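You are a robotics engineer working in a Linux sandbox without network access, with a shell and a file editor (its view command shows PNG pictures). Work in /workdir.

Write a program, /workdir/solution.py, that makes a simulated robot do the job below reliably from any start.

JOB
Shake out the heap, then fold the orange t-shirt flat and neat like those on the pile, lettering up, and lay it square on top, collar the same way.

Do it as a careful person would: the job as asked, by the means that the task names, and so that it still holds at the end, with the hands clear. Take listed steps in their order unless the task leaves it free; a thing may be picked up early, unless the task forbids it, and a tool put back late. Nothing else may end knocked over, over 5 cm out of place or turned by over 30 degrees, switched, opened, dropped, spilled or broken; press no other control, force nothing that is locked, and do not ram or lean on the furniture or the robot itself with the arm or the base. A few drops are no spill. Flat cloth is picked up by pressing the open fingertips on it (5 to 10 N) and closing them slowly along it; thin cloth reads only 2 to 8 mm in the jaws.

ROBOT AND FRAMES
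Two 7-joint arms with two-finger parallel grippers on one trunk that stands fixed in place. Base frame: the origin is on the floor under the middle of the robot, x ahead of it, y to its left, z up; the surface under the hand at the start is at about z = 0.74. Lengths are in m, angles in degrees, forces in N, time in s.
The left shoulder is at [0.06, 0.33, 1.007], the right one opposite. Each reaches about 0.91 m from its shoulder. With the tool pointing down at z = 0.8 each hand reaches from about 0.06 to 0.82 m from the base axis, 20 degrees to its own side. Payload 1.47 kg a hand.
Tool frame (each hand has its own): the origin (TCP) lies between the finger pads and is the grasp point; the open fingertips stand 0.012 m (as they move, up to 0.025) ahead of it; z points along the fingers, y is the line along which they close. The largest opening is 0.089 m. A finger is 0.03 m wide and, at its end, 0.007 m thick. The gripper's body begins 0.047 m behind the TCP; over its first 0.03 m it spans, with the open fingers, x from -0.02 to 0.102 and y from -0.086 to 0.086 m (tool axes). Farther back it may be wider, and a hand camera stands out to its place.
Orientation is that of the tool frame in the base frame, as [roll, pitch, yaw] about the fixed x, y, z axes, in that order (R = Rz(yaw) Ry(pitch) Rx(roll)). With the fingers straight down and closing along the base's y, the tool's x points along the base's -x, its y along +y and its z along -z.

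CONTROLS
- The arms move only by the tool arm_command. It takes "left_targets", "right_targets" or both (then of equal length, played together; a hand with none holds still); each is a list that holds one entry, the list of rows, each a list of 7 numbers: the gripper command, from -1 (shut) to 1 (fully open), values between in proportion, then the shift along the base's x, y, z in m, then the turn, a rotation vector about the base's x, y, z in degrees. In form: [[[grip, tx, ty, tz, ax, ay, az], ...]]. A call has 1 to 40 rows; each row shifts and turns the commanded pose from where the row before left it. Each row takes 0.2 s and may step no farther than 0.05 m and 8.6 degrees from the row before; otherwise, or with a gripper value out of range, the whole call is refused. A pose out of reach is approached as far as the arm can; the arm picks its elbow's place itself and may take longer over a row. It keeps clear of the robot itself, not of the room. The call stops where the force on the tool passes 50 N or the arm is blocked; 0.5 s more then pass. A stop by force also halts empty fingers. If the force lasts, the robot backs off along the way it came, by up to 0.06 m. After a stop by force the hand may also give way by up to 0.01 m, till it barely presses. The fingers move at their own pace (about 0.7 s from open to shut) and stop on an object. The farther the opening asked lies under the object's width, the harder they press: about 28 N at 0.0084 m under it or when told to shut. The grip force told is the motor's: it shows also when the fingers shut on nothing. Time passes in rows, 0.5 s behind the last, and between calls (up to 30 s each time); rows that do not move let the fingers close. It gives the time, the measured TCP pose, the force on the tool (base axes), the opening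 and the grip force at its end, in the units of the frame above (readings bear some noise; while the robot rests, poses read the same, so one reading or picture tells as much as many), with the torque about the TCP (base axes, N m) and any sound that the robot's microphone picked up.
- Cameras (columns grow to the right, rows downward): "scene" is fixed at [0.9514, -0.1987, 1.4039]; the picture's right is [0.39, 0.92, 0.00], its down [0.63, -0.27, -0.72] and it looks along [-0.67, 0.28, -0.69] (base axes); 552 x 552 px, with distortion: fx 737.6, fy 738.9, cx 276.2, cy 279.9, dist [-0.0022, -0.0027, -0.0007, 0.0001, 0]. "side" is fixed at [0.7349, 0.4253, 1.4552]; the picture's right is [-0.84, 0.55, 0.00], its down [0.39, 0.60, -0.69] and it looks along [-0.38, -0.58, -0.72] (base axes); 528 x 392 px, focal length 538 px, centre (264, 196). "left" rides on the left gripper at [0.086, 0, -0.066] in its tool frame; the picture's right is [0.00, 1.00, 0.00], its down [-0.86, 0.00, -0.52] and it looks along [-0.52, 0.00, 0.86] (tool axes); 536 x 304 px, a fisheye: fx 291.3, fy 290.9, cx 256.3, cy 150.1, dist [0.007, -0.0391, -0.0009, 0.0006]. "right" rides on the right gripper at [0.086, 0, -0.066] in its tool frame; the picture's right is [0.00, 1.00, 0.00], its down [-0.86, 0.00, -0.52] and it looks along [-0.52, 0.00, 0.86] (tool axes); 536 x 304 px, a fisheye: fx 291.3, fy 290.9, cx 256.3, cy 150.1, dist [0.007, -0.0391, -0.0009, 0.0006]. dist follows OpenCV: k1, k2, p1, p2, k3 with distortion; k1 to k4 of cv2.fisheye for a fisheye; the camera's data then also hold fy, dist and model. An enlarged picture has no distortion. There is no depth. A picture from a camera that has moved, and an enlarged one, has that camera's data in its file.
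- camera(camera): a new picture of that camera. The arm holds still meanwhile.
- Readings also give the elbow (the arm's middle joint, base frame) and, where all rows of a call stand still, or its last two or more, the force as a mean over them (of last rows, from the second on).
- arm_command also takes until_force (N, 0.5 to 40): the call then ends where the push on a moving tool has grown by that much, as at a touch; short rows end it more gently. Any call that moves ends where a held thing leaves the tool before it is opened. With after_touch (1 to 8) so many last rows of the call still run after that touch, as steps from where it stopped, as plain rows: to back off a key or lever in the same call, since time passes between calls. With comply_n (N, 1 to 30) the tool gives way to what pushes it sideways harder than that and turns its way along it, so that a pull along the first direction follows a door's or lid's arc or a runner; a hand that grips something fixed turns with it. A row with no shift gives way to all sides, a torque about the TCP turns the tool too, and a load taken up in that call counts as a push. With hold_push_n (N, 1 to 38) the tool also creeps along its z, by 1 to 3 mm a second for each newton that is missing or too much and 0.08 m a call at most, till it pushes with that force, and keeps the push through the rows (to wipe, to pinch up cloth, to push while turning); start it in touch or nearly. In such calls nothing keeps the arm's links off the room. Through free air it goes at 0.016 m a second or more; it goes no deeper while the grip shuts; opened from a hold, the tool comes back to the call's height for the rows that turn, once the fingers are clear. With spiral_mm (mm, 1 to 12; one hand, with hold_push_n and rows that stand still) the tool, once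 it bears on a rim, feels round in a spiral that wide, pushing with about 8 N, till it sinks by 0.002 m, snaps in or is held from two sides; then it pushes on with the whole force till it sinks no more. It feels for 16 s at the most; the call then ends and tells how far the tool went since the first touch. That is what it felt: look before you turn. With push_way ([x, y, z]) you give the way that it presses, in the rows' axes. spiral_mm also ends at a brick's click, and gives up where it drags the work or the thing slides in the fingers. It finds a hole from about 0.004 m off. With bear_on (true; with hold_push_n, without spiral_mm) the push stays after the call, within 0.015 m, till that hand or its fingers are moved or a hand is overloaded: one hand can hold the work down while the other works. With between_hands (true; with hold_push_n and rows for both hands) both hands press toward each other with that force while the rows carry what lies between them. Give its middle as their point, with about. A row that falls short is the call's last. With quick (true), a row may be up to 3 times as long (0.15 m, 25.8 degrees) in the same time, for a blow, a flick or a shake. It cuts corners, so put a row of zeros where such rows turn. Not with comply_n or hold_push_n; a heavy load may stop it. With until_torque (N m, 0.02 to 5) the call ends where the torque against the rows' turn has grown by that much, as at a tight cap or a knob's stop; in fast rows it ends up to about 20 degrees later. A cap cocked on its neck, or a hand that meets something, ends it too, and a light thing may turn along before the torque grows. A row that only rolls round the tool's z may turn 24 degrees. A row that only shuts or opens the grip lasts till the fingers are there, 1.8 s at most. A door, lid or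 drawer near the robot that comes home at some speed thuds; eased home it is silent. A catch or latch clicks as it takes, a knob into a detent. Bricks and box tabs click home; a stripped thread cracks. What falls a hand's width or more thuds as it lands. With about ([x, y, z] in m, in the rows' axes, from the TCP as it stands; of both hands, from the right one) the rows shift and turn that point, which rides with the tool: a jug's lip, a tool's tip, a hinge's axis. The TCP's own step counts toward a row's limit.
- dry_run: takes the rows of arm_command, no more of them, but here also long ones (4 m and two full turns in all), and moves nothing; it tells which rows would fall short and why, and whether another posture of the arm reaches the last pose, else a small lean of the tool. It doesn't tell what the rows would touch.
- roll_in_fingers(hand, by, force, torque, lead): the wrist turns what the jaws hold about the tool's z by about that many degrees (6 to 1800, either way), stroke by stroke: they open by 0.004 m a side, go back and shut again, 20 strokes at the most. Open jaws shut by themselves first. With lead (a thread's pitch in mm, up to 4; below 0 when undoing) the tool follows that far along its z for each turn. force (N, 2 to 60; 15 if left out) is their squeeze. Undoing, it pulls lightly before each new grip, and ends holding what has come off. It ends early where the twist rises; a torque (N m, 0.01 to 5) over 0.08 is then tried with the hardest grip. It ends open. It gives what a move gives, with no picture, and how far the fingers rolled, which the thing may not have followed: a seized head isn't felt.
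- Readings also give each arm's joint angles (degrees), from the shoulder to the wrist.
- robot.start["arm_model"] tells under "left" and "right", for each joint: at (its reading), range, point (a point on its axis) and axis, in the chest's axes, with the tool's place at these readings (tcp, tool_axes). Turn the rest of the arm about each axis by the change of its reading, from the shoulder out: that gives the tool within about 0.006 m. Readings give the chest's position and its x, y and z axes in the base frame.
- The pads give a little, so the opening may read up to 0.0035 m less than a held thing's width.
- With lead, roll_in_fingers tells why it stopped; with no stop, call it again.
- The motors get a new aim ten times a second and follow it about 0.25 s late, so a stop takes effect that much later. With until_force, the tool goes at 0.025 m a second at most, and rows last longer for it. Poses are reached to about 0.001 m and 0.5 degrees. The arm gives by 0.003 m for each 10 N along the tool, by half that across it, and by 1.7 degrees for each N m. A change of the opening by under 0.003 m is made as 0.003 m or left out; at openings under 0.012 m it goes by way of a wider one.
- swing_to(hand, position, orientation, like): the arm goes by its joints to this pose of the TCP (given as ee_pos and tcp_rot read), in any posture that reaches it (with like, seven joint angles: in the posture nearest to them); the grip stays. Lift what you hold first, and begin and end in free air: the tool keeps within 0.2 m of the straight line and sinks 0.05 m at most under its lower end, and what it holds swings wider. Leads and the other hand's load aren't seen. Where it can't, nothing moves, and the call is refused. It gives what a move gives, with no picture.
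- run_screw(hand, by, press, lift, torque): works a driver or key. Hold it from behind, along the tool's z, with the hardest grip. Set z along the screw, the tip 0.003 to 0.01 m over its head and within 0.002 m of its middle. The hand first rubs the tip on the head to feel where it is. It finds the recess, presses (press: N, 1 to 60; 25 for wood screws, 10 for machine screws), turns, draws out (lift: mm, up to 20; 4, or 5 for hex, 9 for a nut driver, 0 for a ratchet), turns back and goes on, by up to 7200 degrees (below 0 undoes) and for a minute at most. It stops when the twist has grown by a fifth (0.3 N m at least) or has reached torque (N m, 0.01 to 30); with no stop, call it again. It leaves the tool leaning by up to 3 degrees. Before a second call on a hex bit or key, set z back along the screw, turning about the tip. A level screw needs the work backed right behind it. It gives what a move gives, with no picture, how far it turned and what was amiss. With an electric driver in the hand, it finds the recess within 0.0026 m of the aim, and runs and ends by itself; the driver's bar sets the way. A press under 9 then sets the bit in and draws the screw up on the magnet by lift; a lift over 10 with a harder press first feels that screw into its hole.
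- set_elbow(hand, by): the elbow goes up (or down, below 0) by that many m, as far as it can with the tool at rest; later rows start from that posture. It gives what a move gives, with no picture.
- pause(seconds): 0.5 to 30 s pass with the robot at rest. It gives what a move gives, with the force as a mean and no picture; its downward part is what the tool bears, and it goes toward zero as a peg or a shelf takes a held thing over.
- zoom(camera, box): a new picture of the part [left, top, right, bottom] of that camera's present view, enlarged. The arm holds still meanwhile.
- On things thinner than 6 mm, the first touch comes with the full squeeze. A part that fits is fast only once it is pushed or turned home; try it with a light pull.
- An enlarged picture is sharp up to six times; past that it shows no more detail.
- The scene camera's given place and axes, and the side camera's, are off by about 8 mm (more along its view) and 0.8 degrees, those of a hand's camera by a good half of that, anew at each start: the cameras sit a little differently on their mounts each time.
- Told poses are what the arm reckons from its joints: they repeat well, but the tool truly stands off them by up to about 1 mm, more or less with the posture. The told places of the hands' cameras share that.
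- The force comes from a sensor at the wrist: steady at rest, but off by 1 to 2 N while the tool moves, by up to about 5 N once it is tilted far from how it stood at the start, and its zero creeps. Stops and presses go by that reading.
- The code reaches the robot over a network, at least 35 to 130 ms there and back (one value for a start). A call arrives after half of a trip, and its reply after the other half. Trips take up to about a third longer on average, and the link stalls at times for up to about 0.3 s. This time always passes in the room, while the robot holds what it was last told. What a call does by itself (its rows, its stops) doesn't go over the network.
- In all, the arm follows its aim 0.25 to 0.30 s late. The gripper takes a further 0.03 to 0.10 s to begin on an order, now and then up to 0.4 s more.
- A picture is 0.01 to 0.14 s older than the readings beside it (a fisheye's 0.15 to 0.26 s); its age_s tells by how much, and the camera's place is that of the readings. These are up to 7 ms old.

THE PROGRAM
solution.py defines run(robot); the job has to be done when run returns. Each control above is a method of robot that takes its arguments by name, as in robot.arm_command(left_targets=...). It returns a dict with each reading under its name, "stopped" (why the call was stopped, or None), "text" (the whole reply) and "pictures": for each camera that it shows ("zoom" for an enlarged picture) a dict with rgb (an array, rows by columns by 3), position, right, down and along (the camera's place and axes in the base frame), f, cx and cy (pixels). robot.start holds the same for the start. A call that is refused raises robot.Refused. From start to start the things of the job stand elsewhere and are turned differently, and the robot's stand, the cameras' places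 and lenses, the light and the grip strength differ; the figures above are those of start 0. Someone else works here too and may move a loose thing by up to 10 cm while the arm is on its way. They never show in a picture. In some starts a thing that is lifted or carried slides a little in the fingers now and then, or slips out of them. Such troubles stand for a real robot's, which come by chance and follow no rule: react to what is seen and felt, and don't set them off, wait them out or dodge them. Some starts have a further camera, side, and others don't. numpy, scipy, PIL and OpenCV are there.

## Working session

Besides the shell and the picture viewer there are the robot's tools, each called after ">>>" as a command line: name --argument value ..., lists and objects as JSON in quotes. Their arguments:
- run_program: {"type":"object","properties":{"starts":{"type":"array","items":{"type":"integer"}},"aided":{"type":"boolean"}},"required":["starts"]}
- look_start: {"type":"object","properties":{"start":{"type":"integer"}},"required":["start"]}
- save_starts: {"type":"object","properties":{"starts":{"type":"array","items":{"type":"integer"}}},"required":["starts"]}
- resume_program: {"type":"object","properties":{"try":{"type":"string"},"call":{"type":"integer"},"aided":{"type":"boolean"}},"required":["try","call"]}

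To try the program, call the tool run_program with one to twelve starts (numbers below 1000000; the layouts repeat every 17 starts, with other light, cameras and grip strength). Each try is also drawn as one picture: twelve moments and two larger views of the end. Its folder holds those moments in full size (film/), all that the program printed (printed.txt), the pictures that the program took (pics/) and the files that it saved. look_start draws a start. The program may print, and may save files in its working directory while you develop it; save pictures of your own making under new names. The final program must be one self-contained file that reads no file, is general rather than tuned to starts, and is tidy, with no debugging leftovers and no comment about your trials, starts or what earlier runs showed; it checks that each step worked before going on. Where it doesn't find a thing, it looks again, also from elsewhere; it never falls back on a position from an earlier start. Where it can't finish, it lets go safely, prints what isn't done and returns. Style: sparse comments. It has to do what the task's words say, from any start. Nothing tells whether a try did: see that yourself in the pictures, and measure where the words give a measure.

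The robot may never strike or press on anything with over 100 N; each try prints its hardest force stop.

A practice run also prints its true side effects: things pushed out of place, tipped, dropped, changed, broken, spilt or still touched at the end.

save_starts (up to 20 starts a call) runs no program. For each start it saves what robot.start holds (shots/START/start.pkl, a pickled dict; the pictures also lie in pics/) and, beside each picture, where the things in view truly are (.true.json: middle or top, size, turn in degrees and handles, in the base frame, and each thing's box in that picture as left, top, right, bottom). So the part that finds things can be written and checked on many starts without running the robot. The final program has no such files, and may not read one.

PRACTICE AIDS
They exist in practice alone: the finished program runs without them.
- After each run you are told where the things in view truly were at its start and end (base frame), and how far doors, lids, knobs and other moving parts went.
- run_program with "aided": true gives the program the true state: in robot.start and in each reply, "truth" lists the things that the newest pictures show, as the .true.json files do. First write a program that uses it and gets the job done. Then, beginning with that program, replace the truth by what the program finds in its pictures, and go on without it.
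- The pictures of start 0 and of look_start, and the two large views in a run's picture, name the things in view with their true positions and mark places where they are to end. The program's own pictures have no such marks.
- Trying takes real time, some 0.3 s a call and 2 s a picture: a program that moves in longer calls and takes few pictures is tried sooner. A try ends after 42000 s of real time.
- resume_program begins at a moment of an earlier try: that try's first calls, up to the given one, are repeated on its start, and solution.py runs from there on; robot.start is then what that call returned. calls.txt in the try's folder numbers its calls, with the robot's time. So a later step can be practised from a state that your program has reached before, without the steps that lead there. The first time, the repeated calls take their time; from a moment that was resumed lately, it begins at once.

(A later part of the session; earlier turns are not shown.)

```bash
cd /workdir; cat dev/e4.py; cat dev/mock.py; cat dev/fake4.py; cat dev/vis.py; cat dev/sheet.py; cat dev/brief.sh
```

```text
import os
TABLE = 0.74
SHOULDER = {h: np.array([0.06, 0.33 * SIDE[h]]) for h in HANDS}
HANG = {"left": (0.67, 0.02), "right": (0.65, 0.06)}
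TRAIL = {"left": (0.42, 0.24), "right": (0.52, -0.24)}
WATCH = {"left": pose([0.55, 0.24, 1.17], 118, 18, -62, OPEN), "right": pose([0.56, -0.16, 1.17], -122, 18, 58, OPEN)}
TOP = pose([0.52, 0.0, 1.33], 0, 29, width=OPEN)
PARK = pose([0.64, -0.28, 1.12], 10, 0, width=OPEN)


def truth(r, name="orange t-shirt"):
    return [t for t in r.get("truth", []) if t["name"] == name]


def tips_ahead(width):
    return 0.0265 - 1.6 * width ** 2


def stance(h, spot, yaw, width, lift=0.0):
    """The pose whose fingertips touch the table at a spot, both at once."""
    out = spot - SHOULDER[h]
    way = heading(yaw) * (1 if heading(yaw) @ out > 0 else -1)
    tilt = 0.0
    while tilt < 45 and np.linalg.norm(out - 0.27 * np.sin(np.radians(tilt)) * way) > 0.70:
        tilt += 3
    t = np.radians(tilt)
    back = tips_ahead(width) * np.sin(t) - 0.012 * np.cos(t) * (tilt > 0)
    return pose([*(spot - back * way), TABLE + tips_ahead(width) * np.cos(t) + 0.012 * np.sin(t) + lift], yaw, tilt, bearing(way), width)


def facing(h, spot, closing, turn=0.0):
    """The yaw for a closing direction, kept clear of the wrist's limits also after a turn to come."""
    out = bearing(spot - SHOULDER[h])
    yaw = out / 2 + wrap(closing + 90 - out / 2 + turn / 2, 180) - turn / 2
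    if np.linalg.norm(spot - SHOULDER[h]) > 0.72:
        yaw = out + np.clip(wrap(yaw - out, 180), -35, 35)
    return yaw


class Job:
    def __init__(self, robot):
        self.robot, self.a = robot, Arms(robot)
        self.n = int(os.getcwd().split("start")[-1]) if "start" in os.getcwd() else int(os.environ.get("N", 0))
        self.truth = None

    def cam(self, c, tag=""):
        r = self.robot.camera(camera=c)
        t = truth(r)
        print("cam", c, tag, [(u["own_corners"], u["neck"], u["lies_open"]) for u in t], flush=True)
        self.truth = t[0] if t else self.truth
        self.pile = (truth(r, "folded orange t-shirt") or [self.pile])[0]
        return r["pictures"][c]

    def mask(self, pic):
        m = orangeness(from_above(pic, 0.742)) > 0.6
        d = GRID - self.pile["centre"][:2]
        u = heading(self.pile["yaw"])
        m &= ~((abs(d @ u) < 0.135) & (abs(d @ [-u[1], u[0]]) < 0.15))
        m &= (GRID[..., 0] > self.near) & (GRID[..., 1] > self.edge) & (GRID[..., 0] < 1.0) & (GRID[..., 1] < 0.3)
        m = ndimage.binary_opening(ndimage.binary_fill_holes(m), iterations=2)
        lab, n = ndimage.label(m)
        return lab == 1 + np.argmax(np.bincount(lab.ravel())[1:]) if n else m

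    def tip(self, mask, way, inset=0.02):
        pts = GRID[mask]
        tip = pts[np.argmax(pts @ way)]
        return self.inside(mask, tip, inset)

    def inside(self, mask, tip, inset):
        pts = GRID[mask]
        far = np.linalg.norm(pts - tip, axis=1)
        way = unit(tip - pts[far < max(0.045, far.min() + 0.02)].mean(0))
        print("tip", tip, way)
        return tip - inset * way, bearing(way)

    def pinch(self, spots, also={}, width=0.045):
        a = self.a
        a.move({**also, **{h: stance(h, *s, width, 0.09) for h, s in spots.items()}}, {**{h: stance(h, *s, width, 0.005) for h, s in spots.items()}, "step": 0.045}, quick=True)
        for h in spots:
            self.cam(h, "before pinch")
        a.move({**{h: a.here(h) for h in spots}, "rows": 2}, {**{h: a.here(h, width=SHUT) for h in spots}, "rows": 4, "ramp": True}, hold_push_n=7)
        if any(a.width(h) > 0.02 for h in spots):
            a.move({h: a.here(h, width=SHUT) for h in spots}, hold_push_n=7)
        print("PINCH", {h: a.width(h) for h in spots})

    def shake(self, at, size=0.12):
        if self.n // 2 % 2:
            d = np.r_[-0.10, 0, 0.05, 0, 0, 0, 0]
        else:
            d = np.r_[0, 0, size, 0, 0, 0, 0]
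        low = {h: s - d for h, s in at.items()}
        return [low, at, low, at]

    def hang_length(self, pic, hold):
        m = orangeness(pic["rgb"]) > 0.7
        v, u = np.nonzero(ndimage.binary_opening(m, iterations=1))
        d = ray(pic, np.stack([u, v], -1))
        to = hold[:2] - pic["position"][:2]
        p = pic["position"] + d * (to @ to / np.maximum(d[:, :2] @ to, 1e-3))[:, None]
        p = p[(np.linalg.norm(p[:, :2] - hold[:2], axis=1) < 0.12) & (p[:, 2] > 0.74)]
        return hold[2] - np.sort(p[:, 2])[5] if len(p) > 50 else 0.3

    def pair(self, x, d, z, yc=0.0):
        return {h: pose([x, yc + SIDE[h] * d / 2, z], self.yaw[h]) for h in HANDS}

    def raise_pair(self, d, z, yc):
        """From two pinches to a stretched, shaken hang."""
        a = self.a
        turn = wrap(90 - bearing(a.pos("left") - a.pos("right")))
        self.yaw = {h: a.at[h][5] + turn for h in HANDS}
        self.yaw = {h: np.clip(y, -125, 120) for h, y in self.yaw.items()}
        mid, now = (a.pos("left") + a.pos("right")) / 2, np.linalg.norm(a.pos("left") - a.pos("right"))
        legs = [{h: a.here(h, [0, 0, 0.06]) for h in HANDS}]
        if abs(turn) > 40:
            centre, half = (mid + [0.6, yc, z]) / 2 + [0.03, 0, 0], np.r_[heading(90 - turn / 2), 0] * min(d, now) / 2
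            legs.append({**{h: pose(centre + SIDE[h] * half, self.yaw[h] - turn / 2) for h in HANDS}, "step": 0.1})
        a.move(*legs, {**self.pair(0.68, d, z, yc), "step": 0.1}, quick=True)
        pull = (a.force("right")[1] - a.force("left")[1]) / 2
        if pull < 2.5:
            a.move(self.pair(0.68, min(d + 0.2, 0.68), z, yc), until_force=3.0)
        got = a.pos("left")[1] - a.pos("right")[1]
        print("STRETCH", d, pull, "->", got, (a.force("right")[1] - a.force("left")[1]) / 2)
        return got - 0.012

    def lay(self, d, length, yc, end, z):
        a = self.a
        self.a.move(*self.shake(self.pair(0.68, d, z, yc)), {**self.pair(0.68, d, z, yc), "rows": 1}, quick=True)
        self.cam("scene", "hanging")
        far = min(0.86, end + length + 0.12)
        legs = [{**self.pair(far, d, TABLE + length + 0.03, yc), "step": 0.1}]
        for k in np.array([0.88, 0.72, 0.5, 0.25, 0.06]):
            extent = length * (0.6 * np.sqrt(1 - k * k) + 0.4 * (1 - k))
            x = min(far, end + length - extent + (far - end - length) * k ** 2)
            legs.append({**self.pair(x, d, TABLE + max(0.035, length * k), yc), "step": 0.12})
        a.move(*legs, quick=True)

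    def let_go(self):
        a = self.a
        a.move({**{h: a.here(h, [-0.004, 0, 0.002], 0.04) for h in HANDS}, "rows": 2}, {h: a.here(h, [-0.015, 0, 0.05], 0.04) for h in HANDS},
               {h: a.here(h, [0.04, 0, 0.09], OPEN) for h in HANDS}, quick=True)
        a.move({"left": TOP, "right": PARK}, quick=True)

    def survey(self, tag):
        pic = self.cam("left", tag)
        self.robot.zoom(camera="left", box=[106, 0, 406, 300])
        return self.mask(pic)

    def run(self):
        a = self.a
        self.pile = (truth(self.robot.start, "folded orange t-shirt") or [None])[0]
        second = abs(truth(self.robot.start)[0]["centre"][0] - 0.527) < 0.01
        self.near, self.edge = (0.24, -0.32) if second else (0.28, -0.26)
        guard, a.clear_rack = a.clear_rack, lambda path: None
        a.move({"right": pose([0.58, -0.12, a.pos("right")[2]], 160), "left": pose([0.45, 0.22, 1.15], -130)}, quick=True)
        a.clear_rack = guard
        s = pose([0.58, -0.18, 1.1], 20, 0)
        a.swing("right", s, a.chain["right"].solve(np.radians([90, 45, -75, 85, 45, 70, 0]), s)[0])
        a.at["right"][:6] = s[:6]
        a.move({"left": TOP, "right": PARK}, quick=True)
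        m = self.survey("heap")
        pts = GRID[m]
        centre = pts.mean(0)
        spot, way = self.tip(m, unit(pts[np.argmax(np.linalg.norm(pts - centre, axis=1))] - centre), 0.02)
        h = "right"
        self.pinch({h: (spot, facing(h, spot, way + 90))}, {"left": WATCH["left"]})
        along = 90 * (self.n % 2)
        for k in range(4):
            o = OTHER[h]
            hang = {h: pose([*HANG[h], 1.40], -SIDE[h] * 25)}
            a.move({h: a.here(h, [0, 0, 0.05]), o: a.here(o, [0, 0, 0.002], OPEN)}, {h: a.here(h, [0, 0, 0.12])}, {**hang, o: WATCH[o], "step": 0.11}, *self.shake(hang), {**hang, "rows": 2}, quick=True)
            length = float(np.clip(self.hang_length(self.cam(o, "hang"), a.pos(h)), 0.28, 0.64))
            self.cam("scene")
            print("L", length, "true", 1.40 - min(c[2] for c in self.truth["own_corners"] + self.truth["corners"]), "held", a.pos(h), "width", a.width(h))
            a.move({h: pose([*HANG[h], TABLE + length + 0.0], -SIDE[h] * 25), "step": 0.1},
                   {h: pose([*TRAIL[h], TABLE + length - 0.14], -SIDE[h] * 25), "step": 0.08}, quick=True)
            spot, way = self.tip(self.mask(self.cam(o, "trail")), unit(np.subtract(HANG[h], TRAIL[h])))
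            self.cam("scene")
            self.pinch({o: (spot, facing(o, spot, way + 90 + along))})
            if k and length > 0.53 or k == 3:
                break
            h = o
        d = self.raise_pair(length - 0.08, 1.25, 0.02)
        a.move(*self.shake(self.pair(0.68, d, 1.25, 0.02)), self.pair(0.68, d, 1.25, 0.02), quick=True)
        self.cam("scene", "diag hang")
        a.move(self.pair(0.74, d, 1.13, 0.02), {**self.pair(0.60, d, 1.06, 0.02), "step": 0.08}, {**self.pair(0.44, d, 0.92, 0.02), "step": 0.08}, quick=True)
        self.cam("scene", "diag held")
        low = {"left": a.here("left", [-0.02, -0.10, -0.08]), "right": a.here("right", [0, 0.05, -0.04])}
        a.move(low, {"left": low["left"] + [0, 0, 0.002, 0, 0, 0, 0], "rows": 1}, {"left": np.r_[low["left"][:6], 0.06] + [0, 0, 0.01, 0, 0, 0, 0], "rows": 2}, {"left": TOP}, quick=True)
        spot, way = self.tip(self.survey("diag"), np.array([1.0, 0.0]))
        self.pinch({"left": (spot, facing("left", spot, way + 90, wrap(90 - bearing(spot - a.pos("right")[:2]))))})
        yc = self.edge + 0.24
        d = self.raise_pair(np.linalg.norm(a.pos("left") - a.pos("right")) - 0.01, 1.30, yc)
        self.lay(d, 0.42 if d > 0.45 else 0.50, yc, self.near + 0.05, 1.30)
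        self.let_go()
        m = self.survey("pair")
        for rnd in range(2):
            t = self.truth
            if t["lies_open"] < 0.55:
                print("not open enough")
                return
            c, neck = np.array(t["own_corners"])[:, :2], np.array(t["neck"][:2])
            hem = c[np.argsort(-np.linalg.norm(c - neck, axis=1))[:2]]
            axis = unit(neck - hem.mean(0))
            across = np.array([-axis[1], axis[0]])
            if rnd == 0:
                spots = [self.inside(m, p, 0.025)[0] for p in hem]
            else:
                pts = GRID[m]
                spots = []
                for s in (-1, 1):
                    col = pts[np.argsort(abs((pts - neck) @ across - s * 0.14))[:600]]
                    spots.append(col[np.argmax(col @ axis)] - 0.018 * axis)
            lean = np.sign(np.mean(spots, 0)[1] + 0.03) * 0.3
            spots.sort(key=lambda p: -(p[1] + lean * p[0]))
            line = bearing(spots[0] - spots[1])
            closing = line + (0, 90, 0)[self.n % 3]
            print("SPOTS", spots, "closing", closing)
            self.pinch({h: (p, facing(h, p, closing, wrap(90 - line))) for h, p in zip(HANDS, spots)}, width=(0.045, 0.045, 0.03)[self.n % 3])
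            yc = self.edge + 0.215
            d = self.raise_pair(np.linalg.norm(a.pos("left") - a.pos("right")) - 0.005, 1.30, yc)
            self.lay(d, 0.49, yc, self.near + 0.04, 1.30)
            self.let_go()
            self.cam("scene")
            m = self.survey("lay %d" % rnd)


def run(robot):
    Job(robot).run()
    print("\n" * 30)
"""Kinematic stand-in for the robot: checks row limits and reach, gives pictures of an orange patch."""
import pickle, sys, json, glob, os, numpy as np
sys.path.insert(0,'/workdir/dev')
from kin import *
class Refused(Exception): pass
class Mock:
    Refused=Refused
    def __init__(s,n):
        s.start=pickle.load(open(f'/workdir/shots/{n}/start.pkl','rb'))
        s.start['truth']=json.load(open(f'/workdir/shots/{n}/pics/000_left.true.json'))['things']
        s.q={h:np.radians(s.start[h+'_joint angles']) for h in K}; s.w={h:0.089 for h in K}; s.t=0
        s.first=s.housing(); s.worst=0
    def housing(s):
        x,R,P,A=K['right'].fk(s.q['right']); return (P[3]-0.12*A[3])
    def reply(s,notes=()):
        r={'stopped':None,'clock':s.t,'text':'\n'.join(notes),'truth':s.start['truth'],'pictures':{}}
        for h in K:
            x,R,P,A=K[h].fk(s.q[h])
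            r.update({h+'_ee_pos':x.round(4).tolist(),h+'_tcp_rot':Rot.from_matrix(R).as_euler('xyz',degrees=True).tolist(),h+'_width':s.w[h],h+'_wrist_force':[0,0,0],h+'_elbow':P[3].round(3).tolist(),h+'_joint angles':np.degrees(s.q[h]).tolist()})
        return r
    def arm_command(s,quick=False,**k):
        notes=[]; tcp={}
        for h in K:
            if h+'_targets' not in k: continue
            rows=np.array(k[h+'_targets'][0]); p,R,_,_=K[h].fk(s.q[h]); m=3 if quick else 1
            assert len(rows)<=40
            if 'until_force' in k: rows=rows[:1]
            for i,r in enumerate(rows):
                assert abs(r[0])<=1 and np.linalg.norm(r[1:4])<=0.05*m and np.linalg.norm(r[4:])<=8.6*m,(h,i,r)
                for j in range(4):
                    p=p+r[1:4]/4; R=Rot.from_rotvec(r[4:]/4,degrees=True).as_matrix()@R
                    q0=s.q[h]; s.q[h],e=K[h].ik(p,R,s.q[h])
                    if abs(s.q[h]-q0).max()>np.radians(14): notes.append(f'{h} row {i} fast joint {np.degrees(s.q[h]-q0).round()}')
                if e>2e-3: notes.append(f'{h} row {i} short {e:.3f}')
                if h=='right' and s.housing()[1]<-0.448: notes.append(f'HOUSING row {i} {s.housing().round(3)} (start {s.first.round(3)})')
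                if (np.minimum(s.q[h]-K[h].rng[:,0],K[h].rng[:,1]-s.q[h])<0.02).any(): notes.append(f'{h} row {i} at limit {np.degrees(s.q[h]).round()}')
                s.w[h]=max(0.004,(r[0]+1)*0.0445)
        s.t+=0.2*len(rows)+0.6
        return s.reply(notes)
    def swing_to(s,hand,position,orientation,like):
        q0=s.q[hand]; q1,e=K[hand].ik(np.array(position),Rot.from_euler('xyz',orientation,degrees=True).as_matrix(),np.radians(like)); s.t+=1.5
        notes=[]
        for k in np.linspace(0,1,8):
            s.q[hand]=q0+(q1-q0)*k
            if s.housing()[1]<-0.448: notes.append(f'HOUSING swing {k:.1f} {s.housing().round(3)}')
        return s.reply(notes)
    def camera(s,camera):
        s.t+=0.1
        return {'pictures':{camera:s.start['pictures'][camera]},'truth':s.start['truth']}
    def zoom(s,camera,box):
        s.t+=0.1
        return {'pictures':{'zoom':s.start['pictures'][camera]},'truth':s.start['truth']}
if __name__=='__main__':
    sys.path.insert(0,'/workdir'); import solution; os.environ['N']=sys.argv[1]; m=Mock(int(sys.argv[1]))
    if len(sys.argv)>2: exec(open(sys.argv[2]).read())
    solution.run(m)
J=solution.Job; G=solution.GRID
Ls=iter([0.40,0.50,0.59,0.6] if int(sys.argv[1])%2 else [0.45,0.59,0.6])
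J.hang_length=lambda s,pic,hold: next(Ls)
oc=J.cam
def cam(s,c,tag=''):
    p=oc(s,c,tag); s.tag=tag
    s.truth=dict(s.truth)
    if tag=='': s.truth['lies_open']=.9
    if tag=='pair':
        if int(sys.argv[1])%4<2: s.truth.update(own_corners=[[.72,-.2,.74],[.72,.16,.74],[.33,-.28,.74],[.33,.22,.74]],neck=[.3,-.02,.74],lies_open=.9)
        else: s.truth.update(own_corners=[[.36,.18,.74],[.72,.16,.74],[.33,-.22,.74],[.83,-.22,.74]],neck=[.56,-.27,.74],lies_open=.9)
    if tag.startswith('lay'): s.truth.update(own_corners=[[.32,-.22,.74],[.32,.14,.74],[.72,-.32,.74],[.72,.22,.74]],neck=[.78,-.04,.74],lies_open=.9)
    return p
J.cam=cam
def mask(s,pic):
    if s.tag=='heap': return np.linalg.norm((G-[.55,.03])*[1,1.2],axis=-1)<.12
    if s.tag=='trail': return np.linalg.norm(G-[.56,.02],axis=-1)<.04
    if s.tag=='diag': return np.linalg.norm(G-[.62,.1*(-1)**(int(sys.argv[1])//2)],axis=-1)<.1
    return (abs(G-[.555,-.04])<[.245,.2]).all(-1)
J.mask=mask
import json, cv2, numpy as np
def load(path):
    p=json.load(open(path+'.json'))
    for k in ('position','right','down','along','dist'):
        if k in p: p[k]=np.array(p[k],float)
    p['rgb']=cv2.imread(path+'.png')[...,::-1].copy()
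    return p
def project(pic, pts):
    d=np.asarray(pts,float)-pic['position']
    x,y,z=d@pic['right'],d@pic['down'],d@pic['along']
    k=pic.get('dist')
    if pic.get('model')=='fisheye':
        r=np.hypot(x,y)+1e-12
        t=np.arctan2(r,z)
        s=t*(1+k[0]*t**2+k[1]*t**4+k[2]*t**6+k[3]*t**8)/r
        u,v=x*s,y*s
        bad=t>1.3
    else:
        bad=z<1e-3
        z=np.maximum(z,1e-3)
        u,v=x/z,y/z
        if k is not None:
            r2=np.minimum(u*u+v*v,1.0)
            s=1+k[0]*r2+k[1]*r2**2+k[4]*r2**3
            u,v=u*s+2*k[2]*u*v+k[3]*(r2+2*u*u), v*s+k[2]*(r2+2*v*v)+2*k[3]*u*v
    return np.stack([np.where(bad,-1e4,pic['f']*u+pic['cx']),np.where(bad,-1e4,pic.get('fy',pic['f'])*v+pic['cy'])],-1)
def ortho(pic,z=0.74,x0=0.15,x1=1.15,y0=-0.5,y1=1.0,res=0.002):
    xs=np.arange(x0,x1,res); ys=np.arange(y0,y1,res)
    X,Y=np.meshgrid(xs,ys,indexing='ij')
    uv=project(pic,np.stack([X,Y,np.full_like(X,z)],-1)).astype(np.float32)
    return cv2.remap(pic['rgb'],uv[...,0],uv[...,1],cv2.INTER_LINEAR)
def grid(im,x0=0.15,y0=-0.5,res=0.002,step=0.1):
    im=im.copy()
    for x in np.arange(np.ceil(x0/step)*step,x0+im.shape[0]*res,step):
        r=int(round((x-x0)/res)); im[r:r+1,::3]=255; cv2.putText(im,'%.1f'%x,(0,r),0,0.4,(255,255,0))
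    for y in np.arange(np.ceil(y0/step)*step,y0+im.shape[1]*res,step):
        c=int(round((y-y0)/res)); im[::3,c:c+1]=255; cv2.putText(im,'%.1f'%y,(c,12),0,0.4,(255,255,0))
    return im
def save(name,im): cv2.imwrite('/workdir/v/'+name+'.png',np.ascontiguousarray(im[...,::-1]) if im.ndim==3 else im)
def tile(ims,n):
    h=max(i.shape[0] for i in ims); w=max(i.shape[1] for i in ims)
    out=np.zeros((h*((len(ims)+n-1)//n),w*n,3),np.uint8)
    for k,i in enumerate(ims):
        if i.ndim==2: i=np.dstack([i]*3)
        out[k//n*h:k//n*h+i.shape[0],k%n*w:k%n*w+i.shape[1]]=i
    return out
def ray(pic,uv):
    uv=np.asarray(uv,float)
    x=(uv[...,0]-pic['cx'])/pic['f']; y=(uv[...,1]-pic['cy'])/pic.get('fy',pic['f'])
    if pic.get('model')=='fisheye':
        k=pic['dist']; r=np.hypot(x,y)+1e-12; t=r.copy()
        for _ in range(8): t=r/(1+k[0]*t**2+k[1]*t**4+k[2]*t**6+k[3]*t**8)
        x,y,z=x*np.sin(t)/r,y*np.sin(t)/r,np.cos(t)
    else: z=np.ones_like(x)
    d=x[...,None]*pic['right']+y[...,None]*pic['down']+z[...,None]*pic['along']
    return d/np.linalg.norm(d,axis=-1,keepdims=True)
def onz(pic,uv,z):
    d=ray(pic,uv); return pic['position']+d*((z-pic['position'][2])/d[...,2])[...,None]
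import sys,glob,os
sys.path.insert(0,'/workdir/dev')
from vis import *
def sheet(paths,n=4,w=380,name='t'):
    ims=[]
    for p in paths:
        im=cv2.imread(p)[...,::-1]
        s=w/im.shape[1]; im=cv2.resize(im,None,fx=s,fy=s,interpolation=cv2.INTER_AREA).copy()
        cv2.putText(im,p.split('/')[-3].replace('start','s')+' '+os.path.basename(p)[:-4],(3,14),0,0.45,(0,255,255),1)
        ims.append(im)
    save(name,tile(ims,n))
if __name__=='__main__':
    n,w=int(sys.argv[1]),int(sys.argv[2]); sheet(sys.argv[3:],n,w)
#!/bin/bash
grep -v "^    [lr] p=\|housing y\|^cam\|^$\|stop=None\|^    ! stopped\|^tip" $1/printed.txt | sed 's/^\[[0-9:]* /[/; s/; the commanded pose.*//' | cut -c1-${2:-150}
```

View /workdir/start0/pics/000_scene.png

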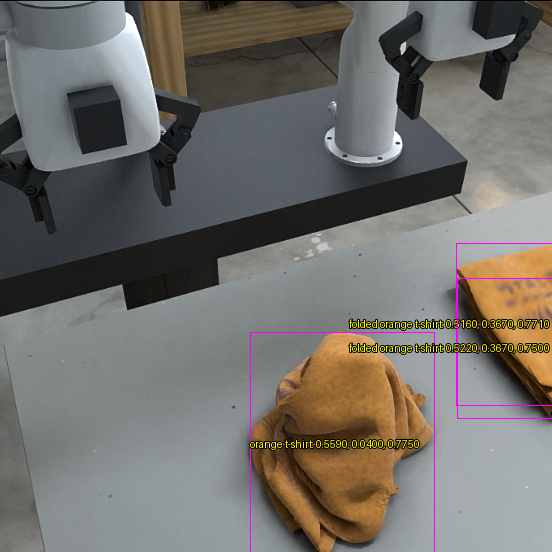

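```bash
cd /workdir; ls runs/004_start9 runs/004_start9/pics runs/004_start9/film; cat runs/004_start9/calls.txt | cut -c1-120; cat shots/0/pics/000_left.true.json
```

```text
runs/004_start9:
calls.txt
film
film.png
pics
printed.txt
solution.py

runs/004_start9/film:
00_0s.png
01_13s.png
02_25s.png
03_31s.png
04_43s.png
05_58s.png
06_74s.png
07_87s.png
08_104s.png
09_119s.png
10_133s.png
11_136s.png

runs/004_start9/pics:
000_left.json
000_left.png
000_right.json
000_right.png
000_scene.json
000_scene.png
000_side.json
000_side.png
005_left.json
005_left.png
006_zoom.json
006_zoom.png
008_right.json
008_right.png
012_left.json
012_left.png
013_scene.json
013_scene.png
015_left.json
015_left.png
016_scene.json
016_scene.png
018_left.json
018_left.png
022_right.json
022_right.png
023_scene.json
023_scene.png
025_right.json
025_right.png
026_scene.json
026_scene.png
028_right.json
028_right.png
035_scene.json
035_scene.png
037_scene.json
037_scene.png
039_left.json
039_left.png
040_zoom.json
040_zoom.png
042_left.json
042_left.png
049_scene.json
049_scene.png
055_left.json
055_left.png
056_zoom.json
056_zoom.png
059_left.json
059_left.png
060_right.json
060_right.png
069_scene.json
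069_scene.png
075_scene.json
075_scene.png
076_left.json
076_left.png
077_zoom.json
077_zoom.png
079_left.json
079_left.png
080_right.json
080_right.png
087_scene.json
087_scene.png
092_scene.json
092_scene.png
093_left.json
093_left.png
094_zoom.json
094_zoom.png
1 1.4 s arm_command
2 4.7 s swing_to
3 7.0 s arm_command
4 7.1 s camera
5 7.2 s zoom
6 9.6 s arm_command
7 9.6 s camera
8 12.6 s arm_command
9 16.4 s arm_command
10 16.5 s camera
11 16.6 s camera
12 19.0 s arm_command
13 19.1 s camera
14 19.2 s camera
15 21.4 s arm_command
16 21.5 s camera
17 24.7 s arm_command
18 28.4 s arm_command
19 28.5 s camera
20 28.6 s camera
21 31.2 s arm_command
22 31.2 s camera
23 31.4 s camera
24 34.0 s arm_command
25 34.1 s camera
26 37.8 s arm_command
27 39.8 s arm_command
28 41.3 s arm_command
29 43.0 s arm_command
30 43.1 s camera
31 45.2 s arm_command
32 45.3 s camera
33 47.8 s arm_command
34 47.9 s camera
35 48.0 s zoom
36 49.9 s arm_command
37 50.0 s camera
38 58.0 s arm_command
39 61.0 s arm_command
40 65.5 s arm_command
41 67.1 s arm_command
42 67.2 s camera
43 68.3 s swing_to
44 71.5 s arm_command
45 74.2 s arm_command
46 76.1 s arm_command
47 76.2 s camera
48 76.3 s zoom
49 80.5 s arm_command
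50 80.6 s camera
51 80.7 s camera
52 82.5 s arm_command
53 84.6 s swing_to
54 87.2 s arm_command
55 90.2 s swing_to
56 95.6 s arm_command
57 98.1 s arm_command
58 98.2 s camera
59 100.2 s swing_to
60 104.2 s arm_command
61 106.8 s arm_command
62 108.6 s arm_command
63 108.7 s camera
64 108.8 s camera
65 108.9 s zoom
66 111.3 s arm_command
67 111.4 s camera
68 111.5 s camera
69 118.9 s arm_command
70 122.3 s arm_command
71 124.0 s arm_command
72 125.7 s arm_command
73 125.8 s camera
74 130.7 s arm_command
75 133.3 s arm_command
76 135.3 s arm_command
77 135.3 s camera
78 135.4 s camera
79 135.5 s zoom
{"time_s": 0.0, "things": [{"name": "orange t-shirt", "centre": [0.559, 0.04, 0.775], "corners": [[0.462, 0.106, 0.75], [0.521, -0.045, 0.75], [0.668, -0.027, 0.744], [0.587, 0.14, 0.746]], "top_z": 0.868, "own_corners": [[0.64, 0.036, 0.742], [0.564, 0.017, 0.741], [0.542, 0.138, 0.741], [0.62, -0.033, 0.743]], "lies_open": 0.17, "neck": [0.468, 0.093, 0.741], "box": [85, 99, 211, 225]}, {"name": "folded orange t-shirt", "centre": [0.516, 0.367, 0.771], "size": [0.215, 0.244, 0.021], "yaw": -92.0, "tilt": 0, "foot_top_z": [0.761, 0.781], "box": [283, 55, 435, 208]}, {"name": "folded orange t-shirt", "centre": [0.522, 0.367, 0.75], "size": [0.215, 0.244, 0.021], "yaw": -93.0, "tilt": 0, "foot_top_z": [0.738, 0.762], "box": [283, 54, 403, 181]}]}
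```

```bash
cd /workdir; python3 dev/sheet.py 4 400 runs/004_start9/pics/*zoom.png runs/004_start9/pics/0{35,37,49}_scene.png; cp v/t.png v/a.png; python3 -c "
import cv2; im=cv2.imread('runs/004_start9/film.png'); print(im.shape)"
```

```text
(1000, 1280, 3)
```

View /workdir/v/a.png

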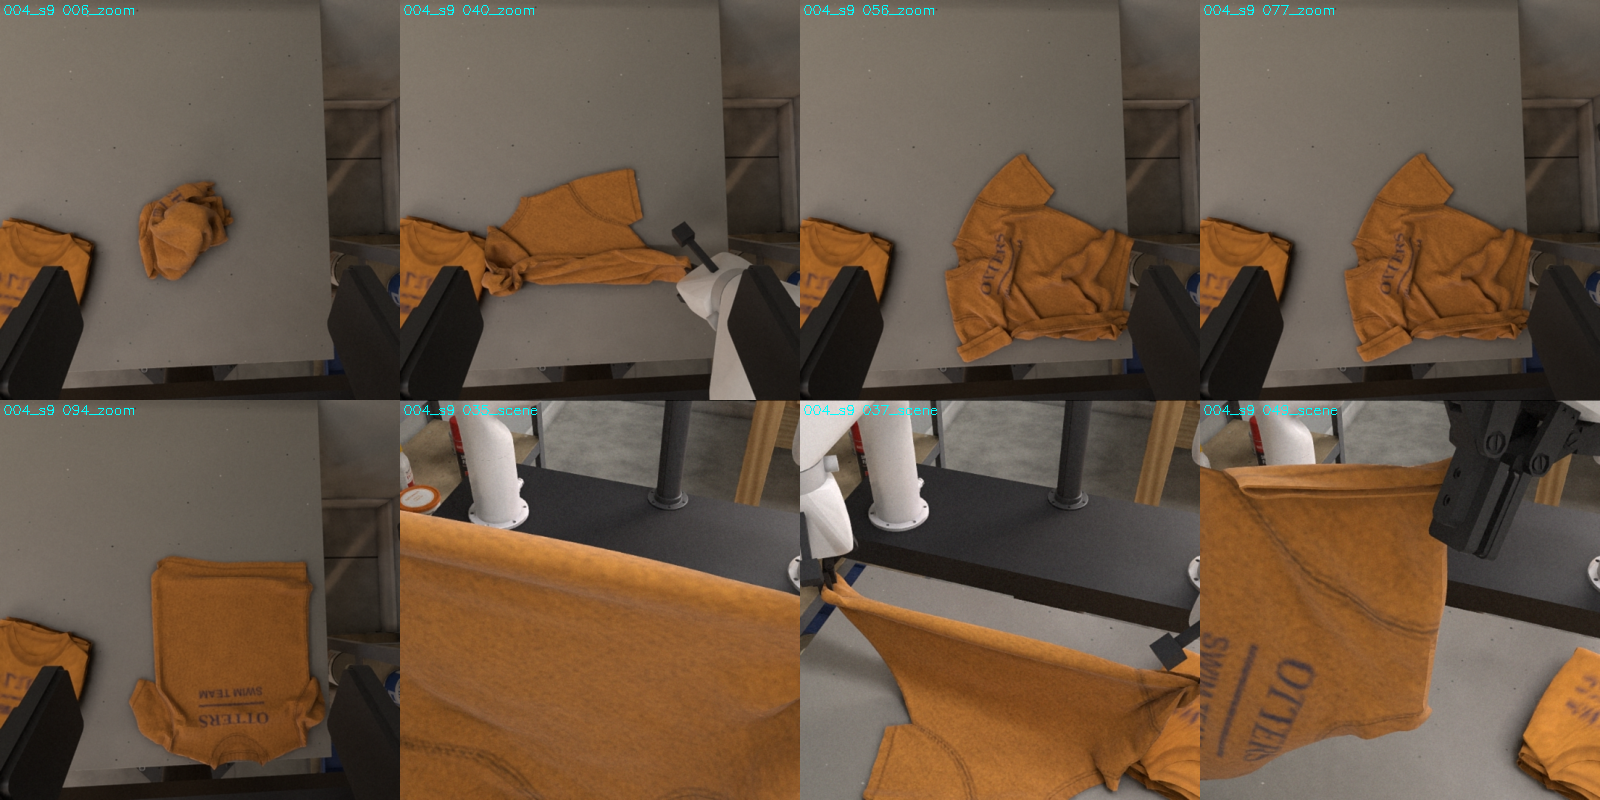

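View /workdir/runs/004_start9/film.png

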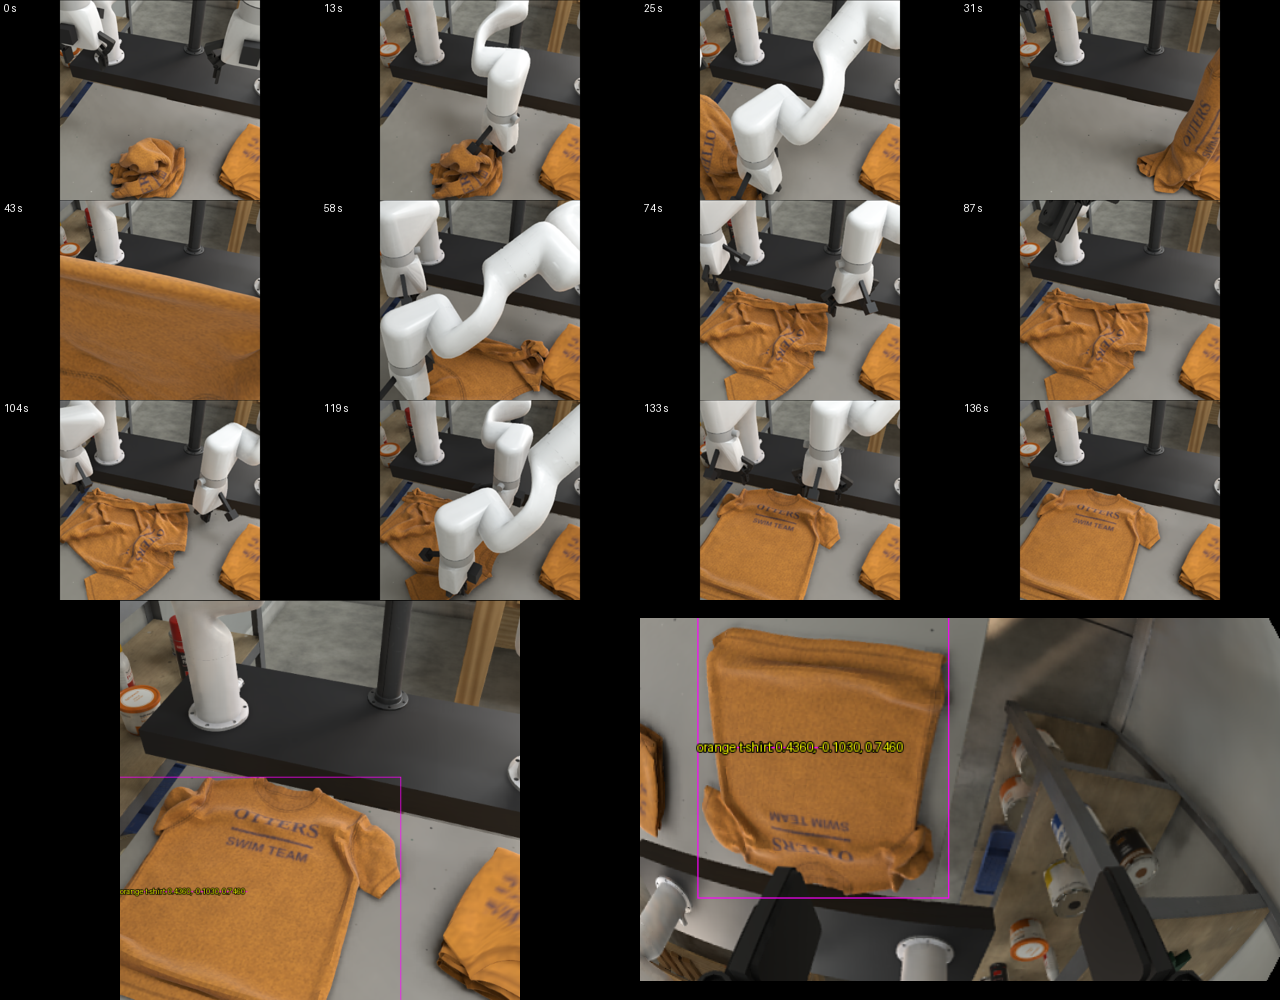

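```bash
cd /workdir; cp solution.py dev/sol004.py; cat > solution.py <<'EOF'
import time, os
def run(robot):
    print(time.strftime("%H:%M:%S"), os.getcwd(), sorted(robot.start.keys()))
    robot.pause(seconds=8)
    print(time.strftime("%H:%M:%S"))
EOF
```

```text
(no output)
```

>>> resume_program --try "004_start9" --call 3 --aided true

```text
start 9: the program ran to its end; ended at 16 s after 1 calls; force stops 0; side effects: none; picture: runs/005_start9/film.png
truly, at the start (base frame, m): orange t-shirt middle [0.527, 0.01, 0.775], its own corners (two of the hem, then the upper outer ends) [[0.446, 0.015, 0.742], [0.522, 0.033, 0.741], [0.544, -0.088, 0.741], [0.466, 0.083, 0.743]], the middle of its top edge [0.618, -0.043, 0.741], 17% lying open; folded orange t-shirt middle [0.419, 0.319, 0.771], turned -105.0 degrees; folded orange t-shirt middle [0.426, 0.314, 0.75], turned -106.0 degrees
truly, at the end (base frame, m): orange t-shirt middle [0.527, 0.01, 0.775], its own corners (two of the hem, then the upper outer ends) [[0.446, 0.015, 0.742], [0.522, 0.033, 0.741], [0.544, -0.088, 0.741], [0.466, 0.083, 0.743]], the middle of its top edge [0.618, -0.043, 0.741], 17% lying open
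02:54:17 /workdir/runs/005_start9 ['arm_model', 'chest axes', 'chest position', 'clock', "left joints allow a turn about the tool's z of", 'left_ee_pos', 'left_elbow', 'left_ft_torque', 'left_grasp_force', 'left_joint angles', 'left_tcp_rot', 'left_width', 'left_wrist_force', 'pictures', "right joints allow a turn about the tool's z of", 'right_ee_pos', 'right_elbow', 'right_ft_torque', 'right_grasp_force', 'right_joint angles', 'right_tcp_rot', 'right_width', 'right_wrist_force', 'stopped', 'text', 'truth']
02:54:34
```

>>> resume_program --try "004_start0" --call 3 --aided true

```text
start 0: the program ran to its end; ended at 17 s after 1 calls; force stops 0; side effects: none; picture: runs/006_start0/film.png
truly, at the start (base frame, m): orange t-shirt middle [0.559, 0.04, 0.775], its own corners (two of the hem, then the upper outer ends) [[0.64, 0.036, 0.742], [0.564, 0.017, 0.741], [0.542, 0.138, 0.741], [0.62, -0.033, 0.743]], the middle of its top edge [0.468, 0.093, 0.741], 17% lying open; folded orange t-shirt middle [0.516, 0.367, 0.771], turned -92.0 degrees; folded orange t-shirt middle [0.522, 0.367, 0.75], turned -93.0 degrees
truly, at the end (base frame, m): orange t-shirt middle [0.559, 0.04, 0.775], its own corners (two of the hem, then the upper outer ends) [[0.64, 0.036, 0.742], [0.564, 0.017, 0.741], [0.542, 0.138, 0.741], [0.62, -0.033, 0.743]], the middle of its top edge [0.468, 0.093, 0.741], 17% lying open
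02:55:50 /workdir/runs/006_start0 ['arm_model', 'chest axes', 'chest position', 'clock', "left joints allow a turn about the tool's z of", 'left_ee_pos', 'left_elbow', 'left_ft_torque', 'left_grasp_force', 'left_joint angles', 'left_tcp_rot', 'left_width', 'left_wrist_force', 'pictures', "right joints allow a turn about the tool's z of", 'right_ee_pos', 'right_elbow', 'right_ft_torque', 'right_grasp_force', 'right_joint angles', 'right_tcp_rot', 'right_width', 'right_wrist_force', 'stopped', 'text', 'truth']
02:56:14
```

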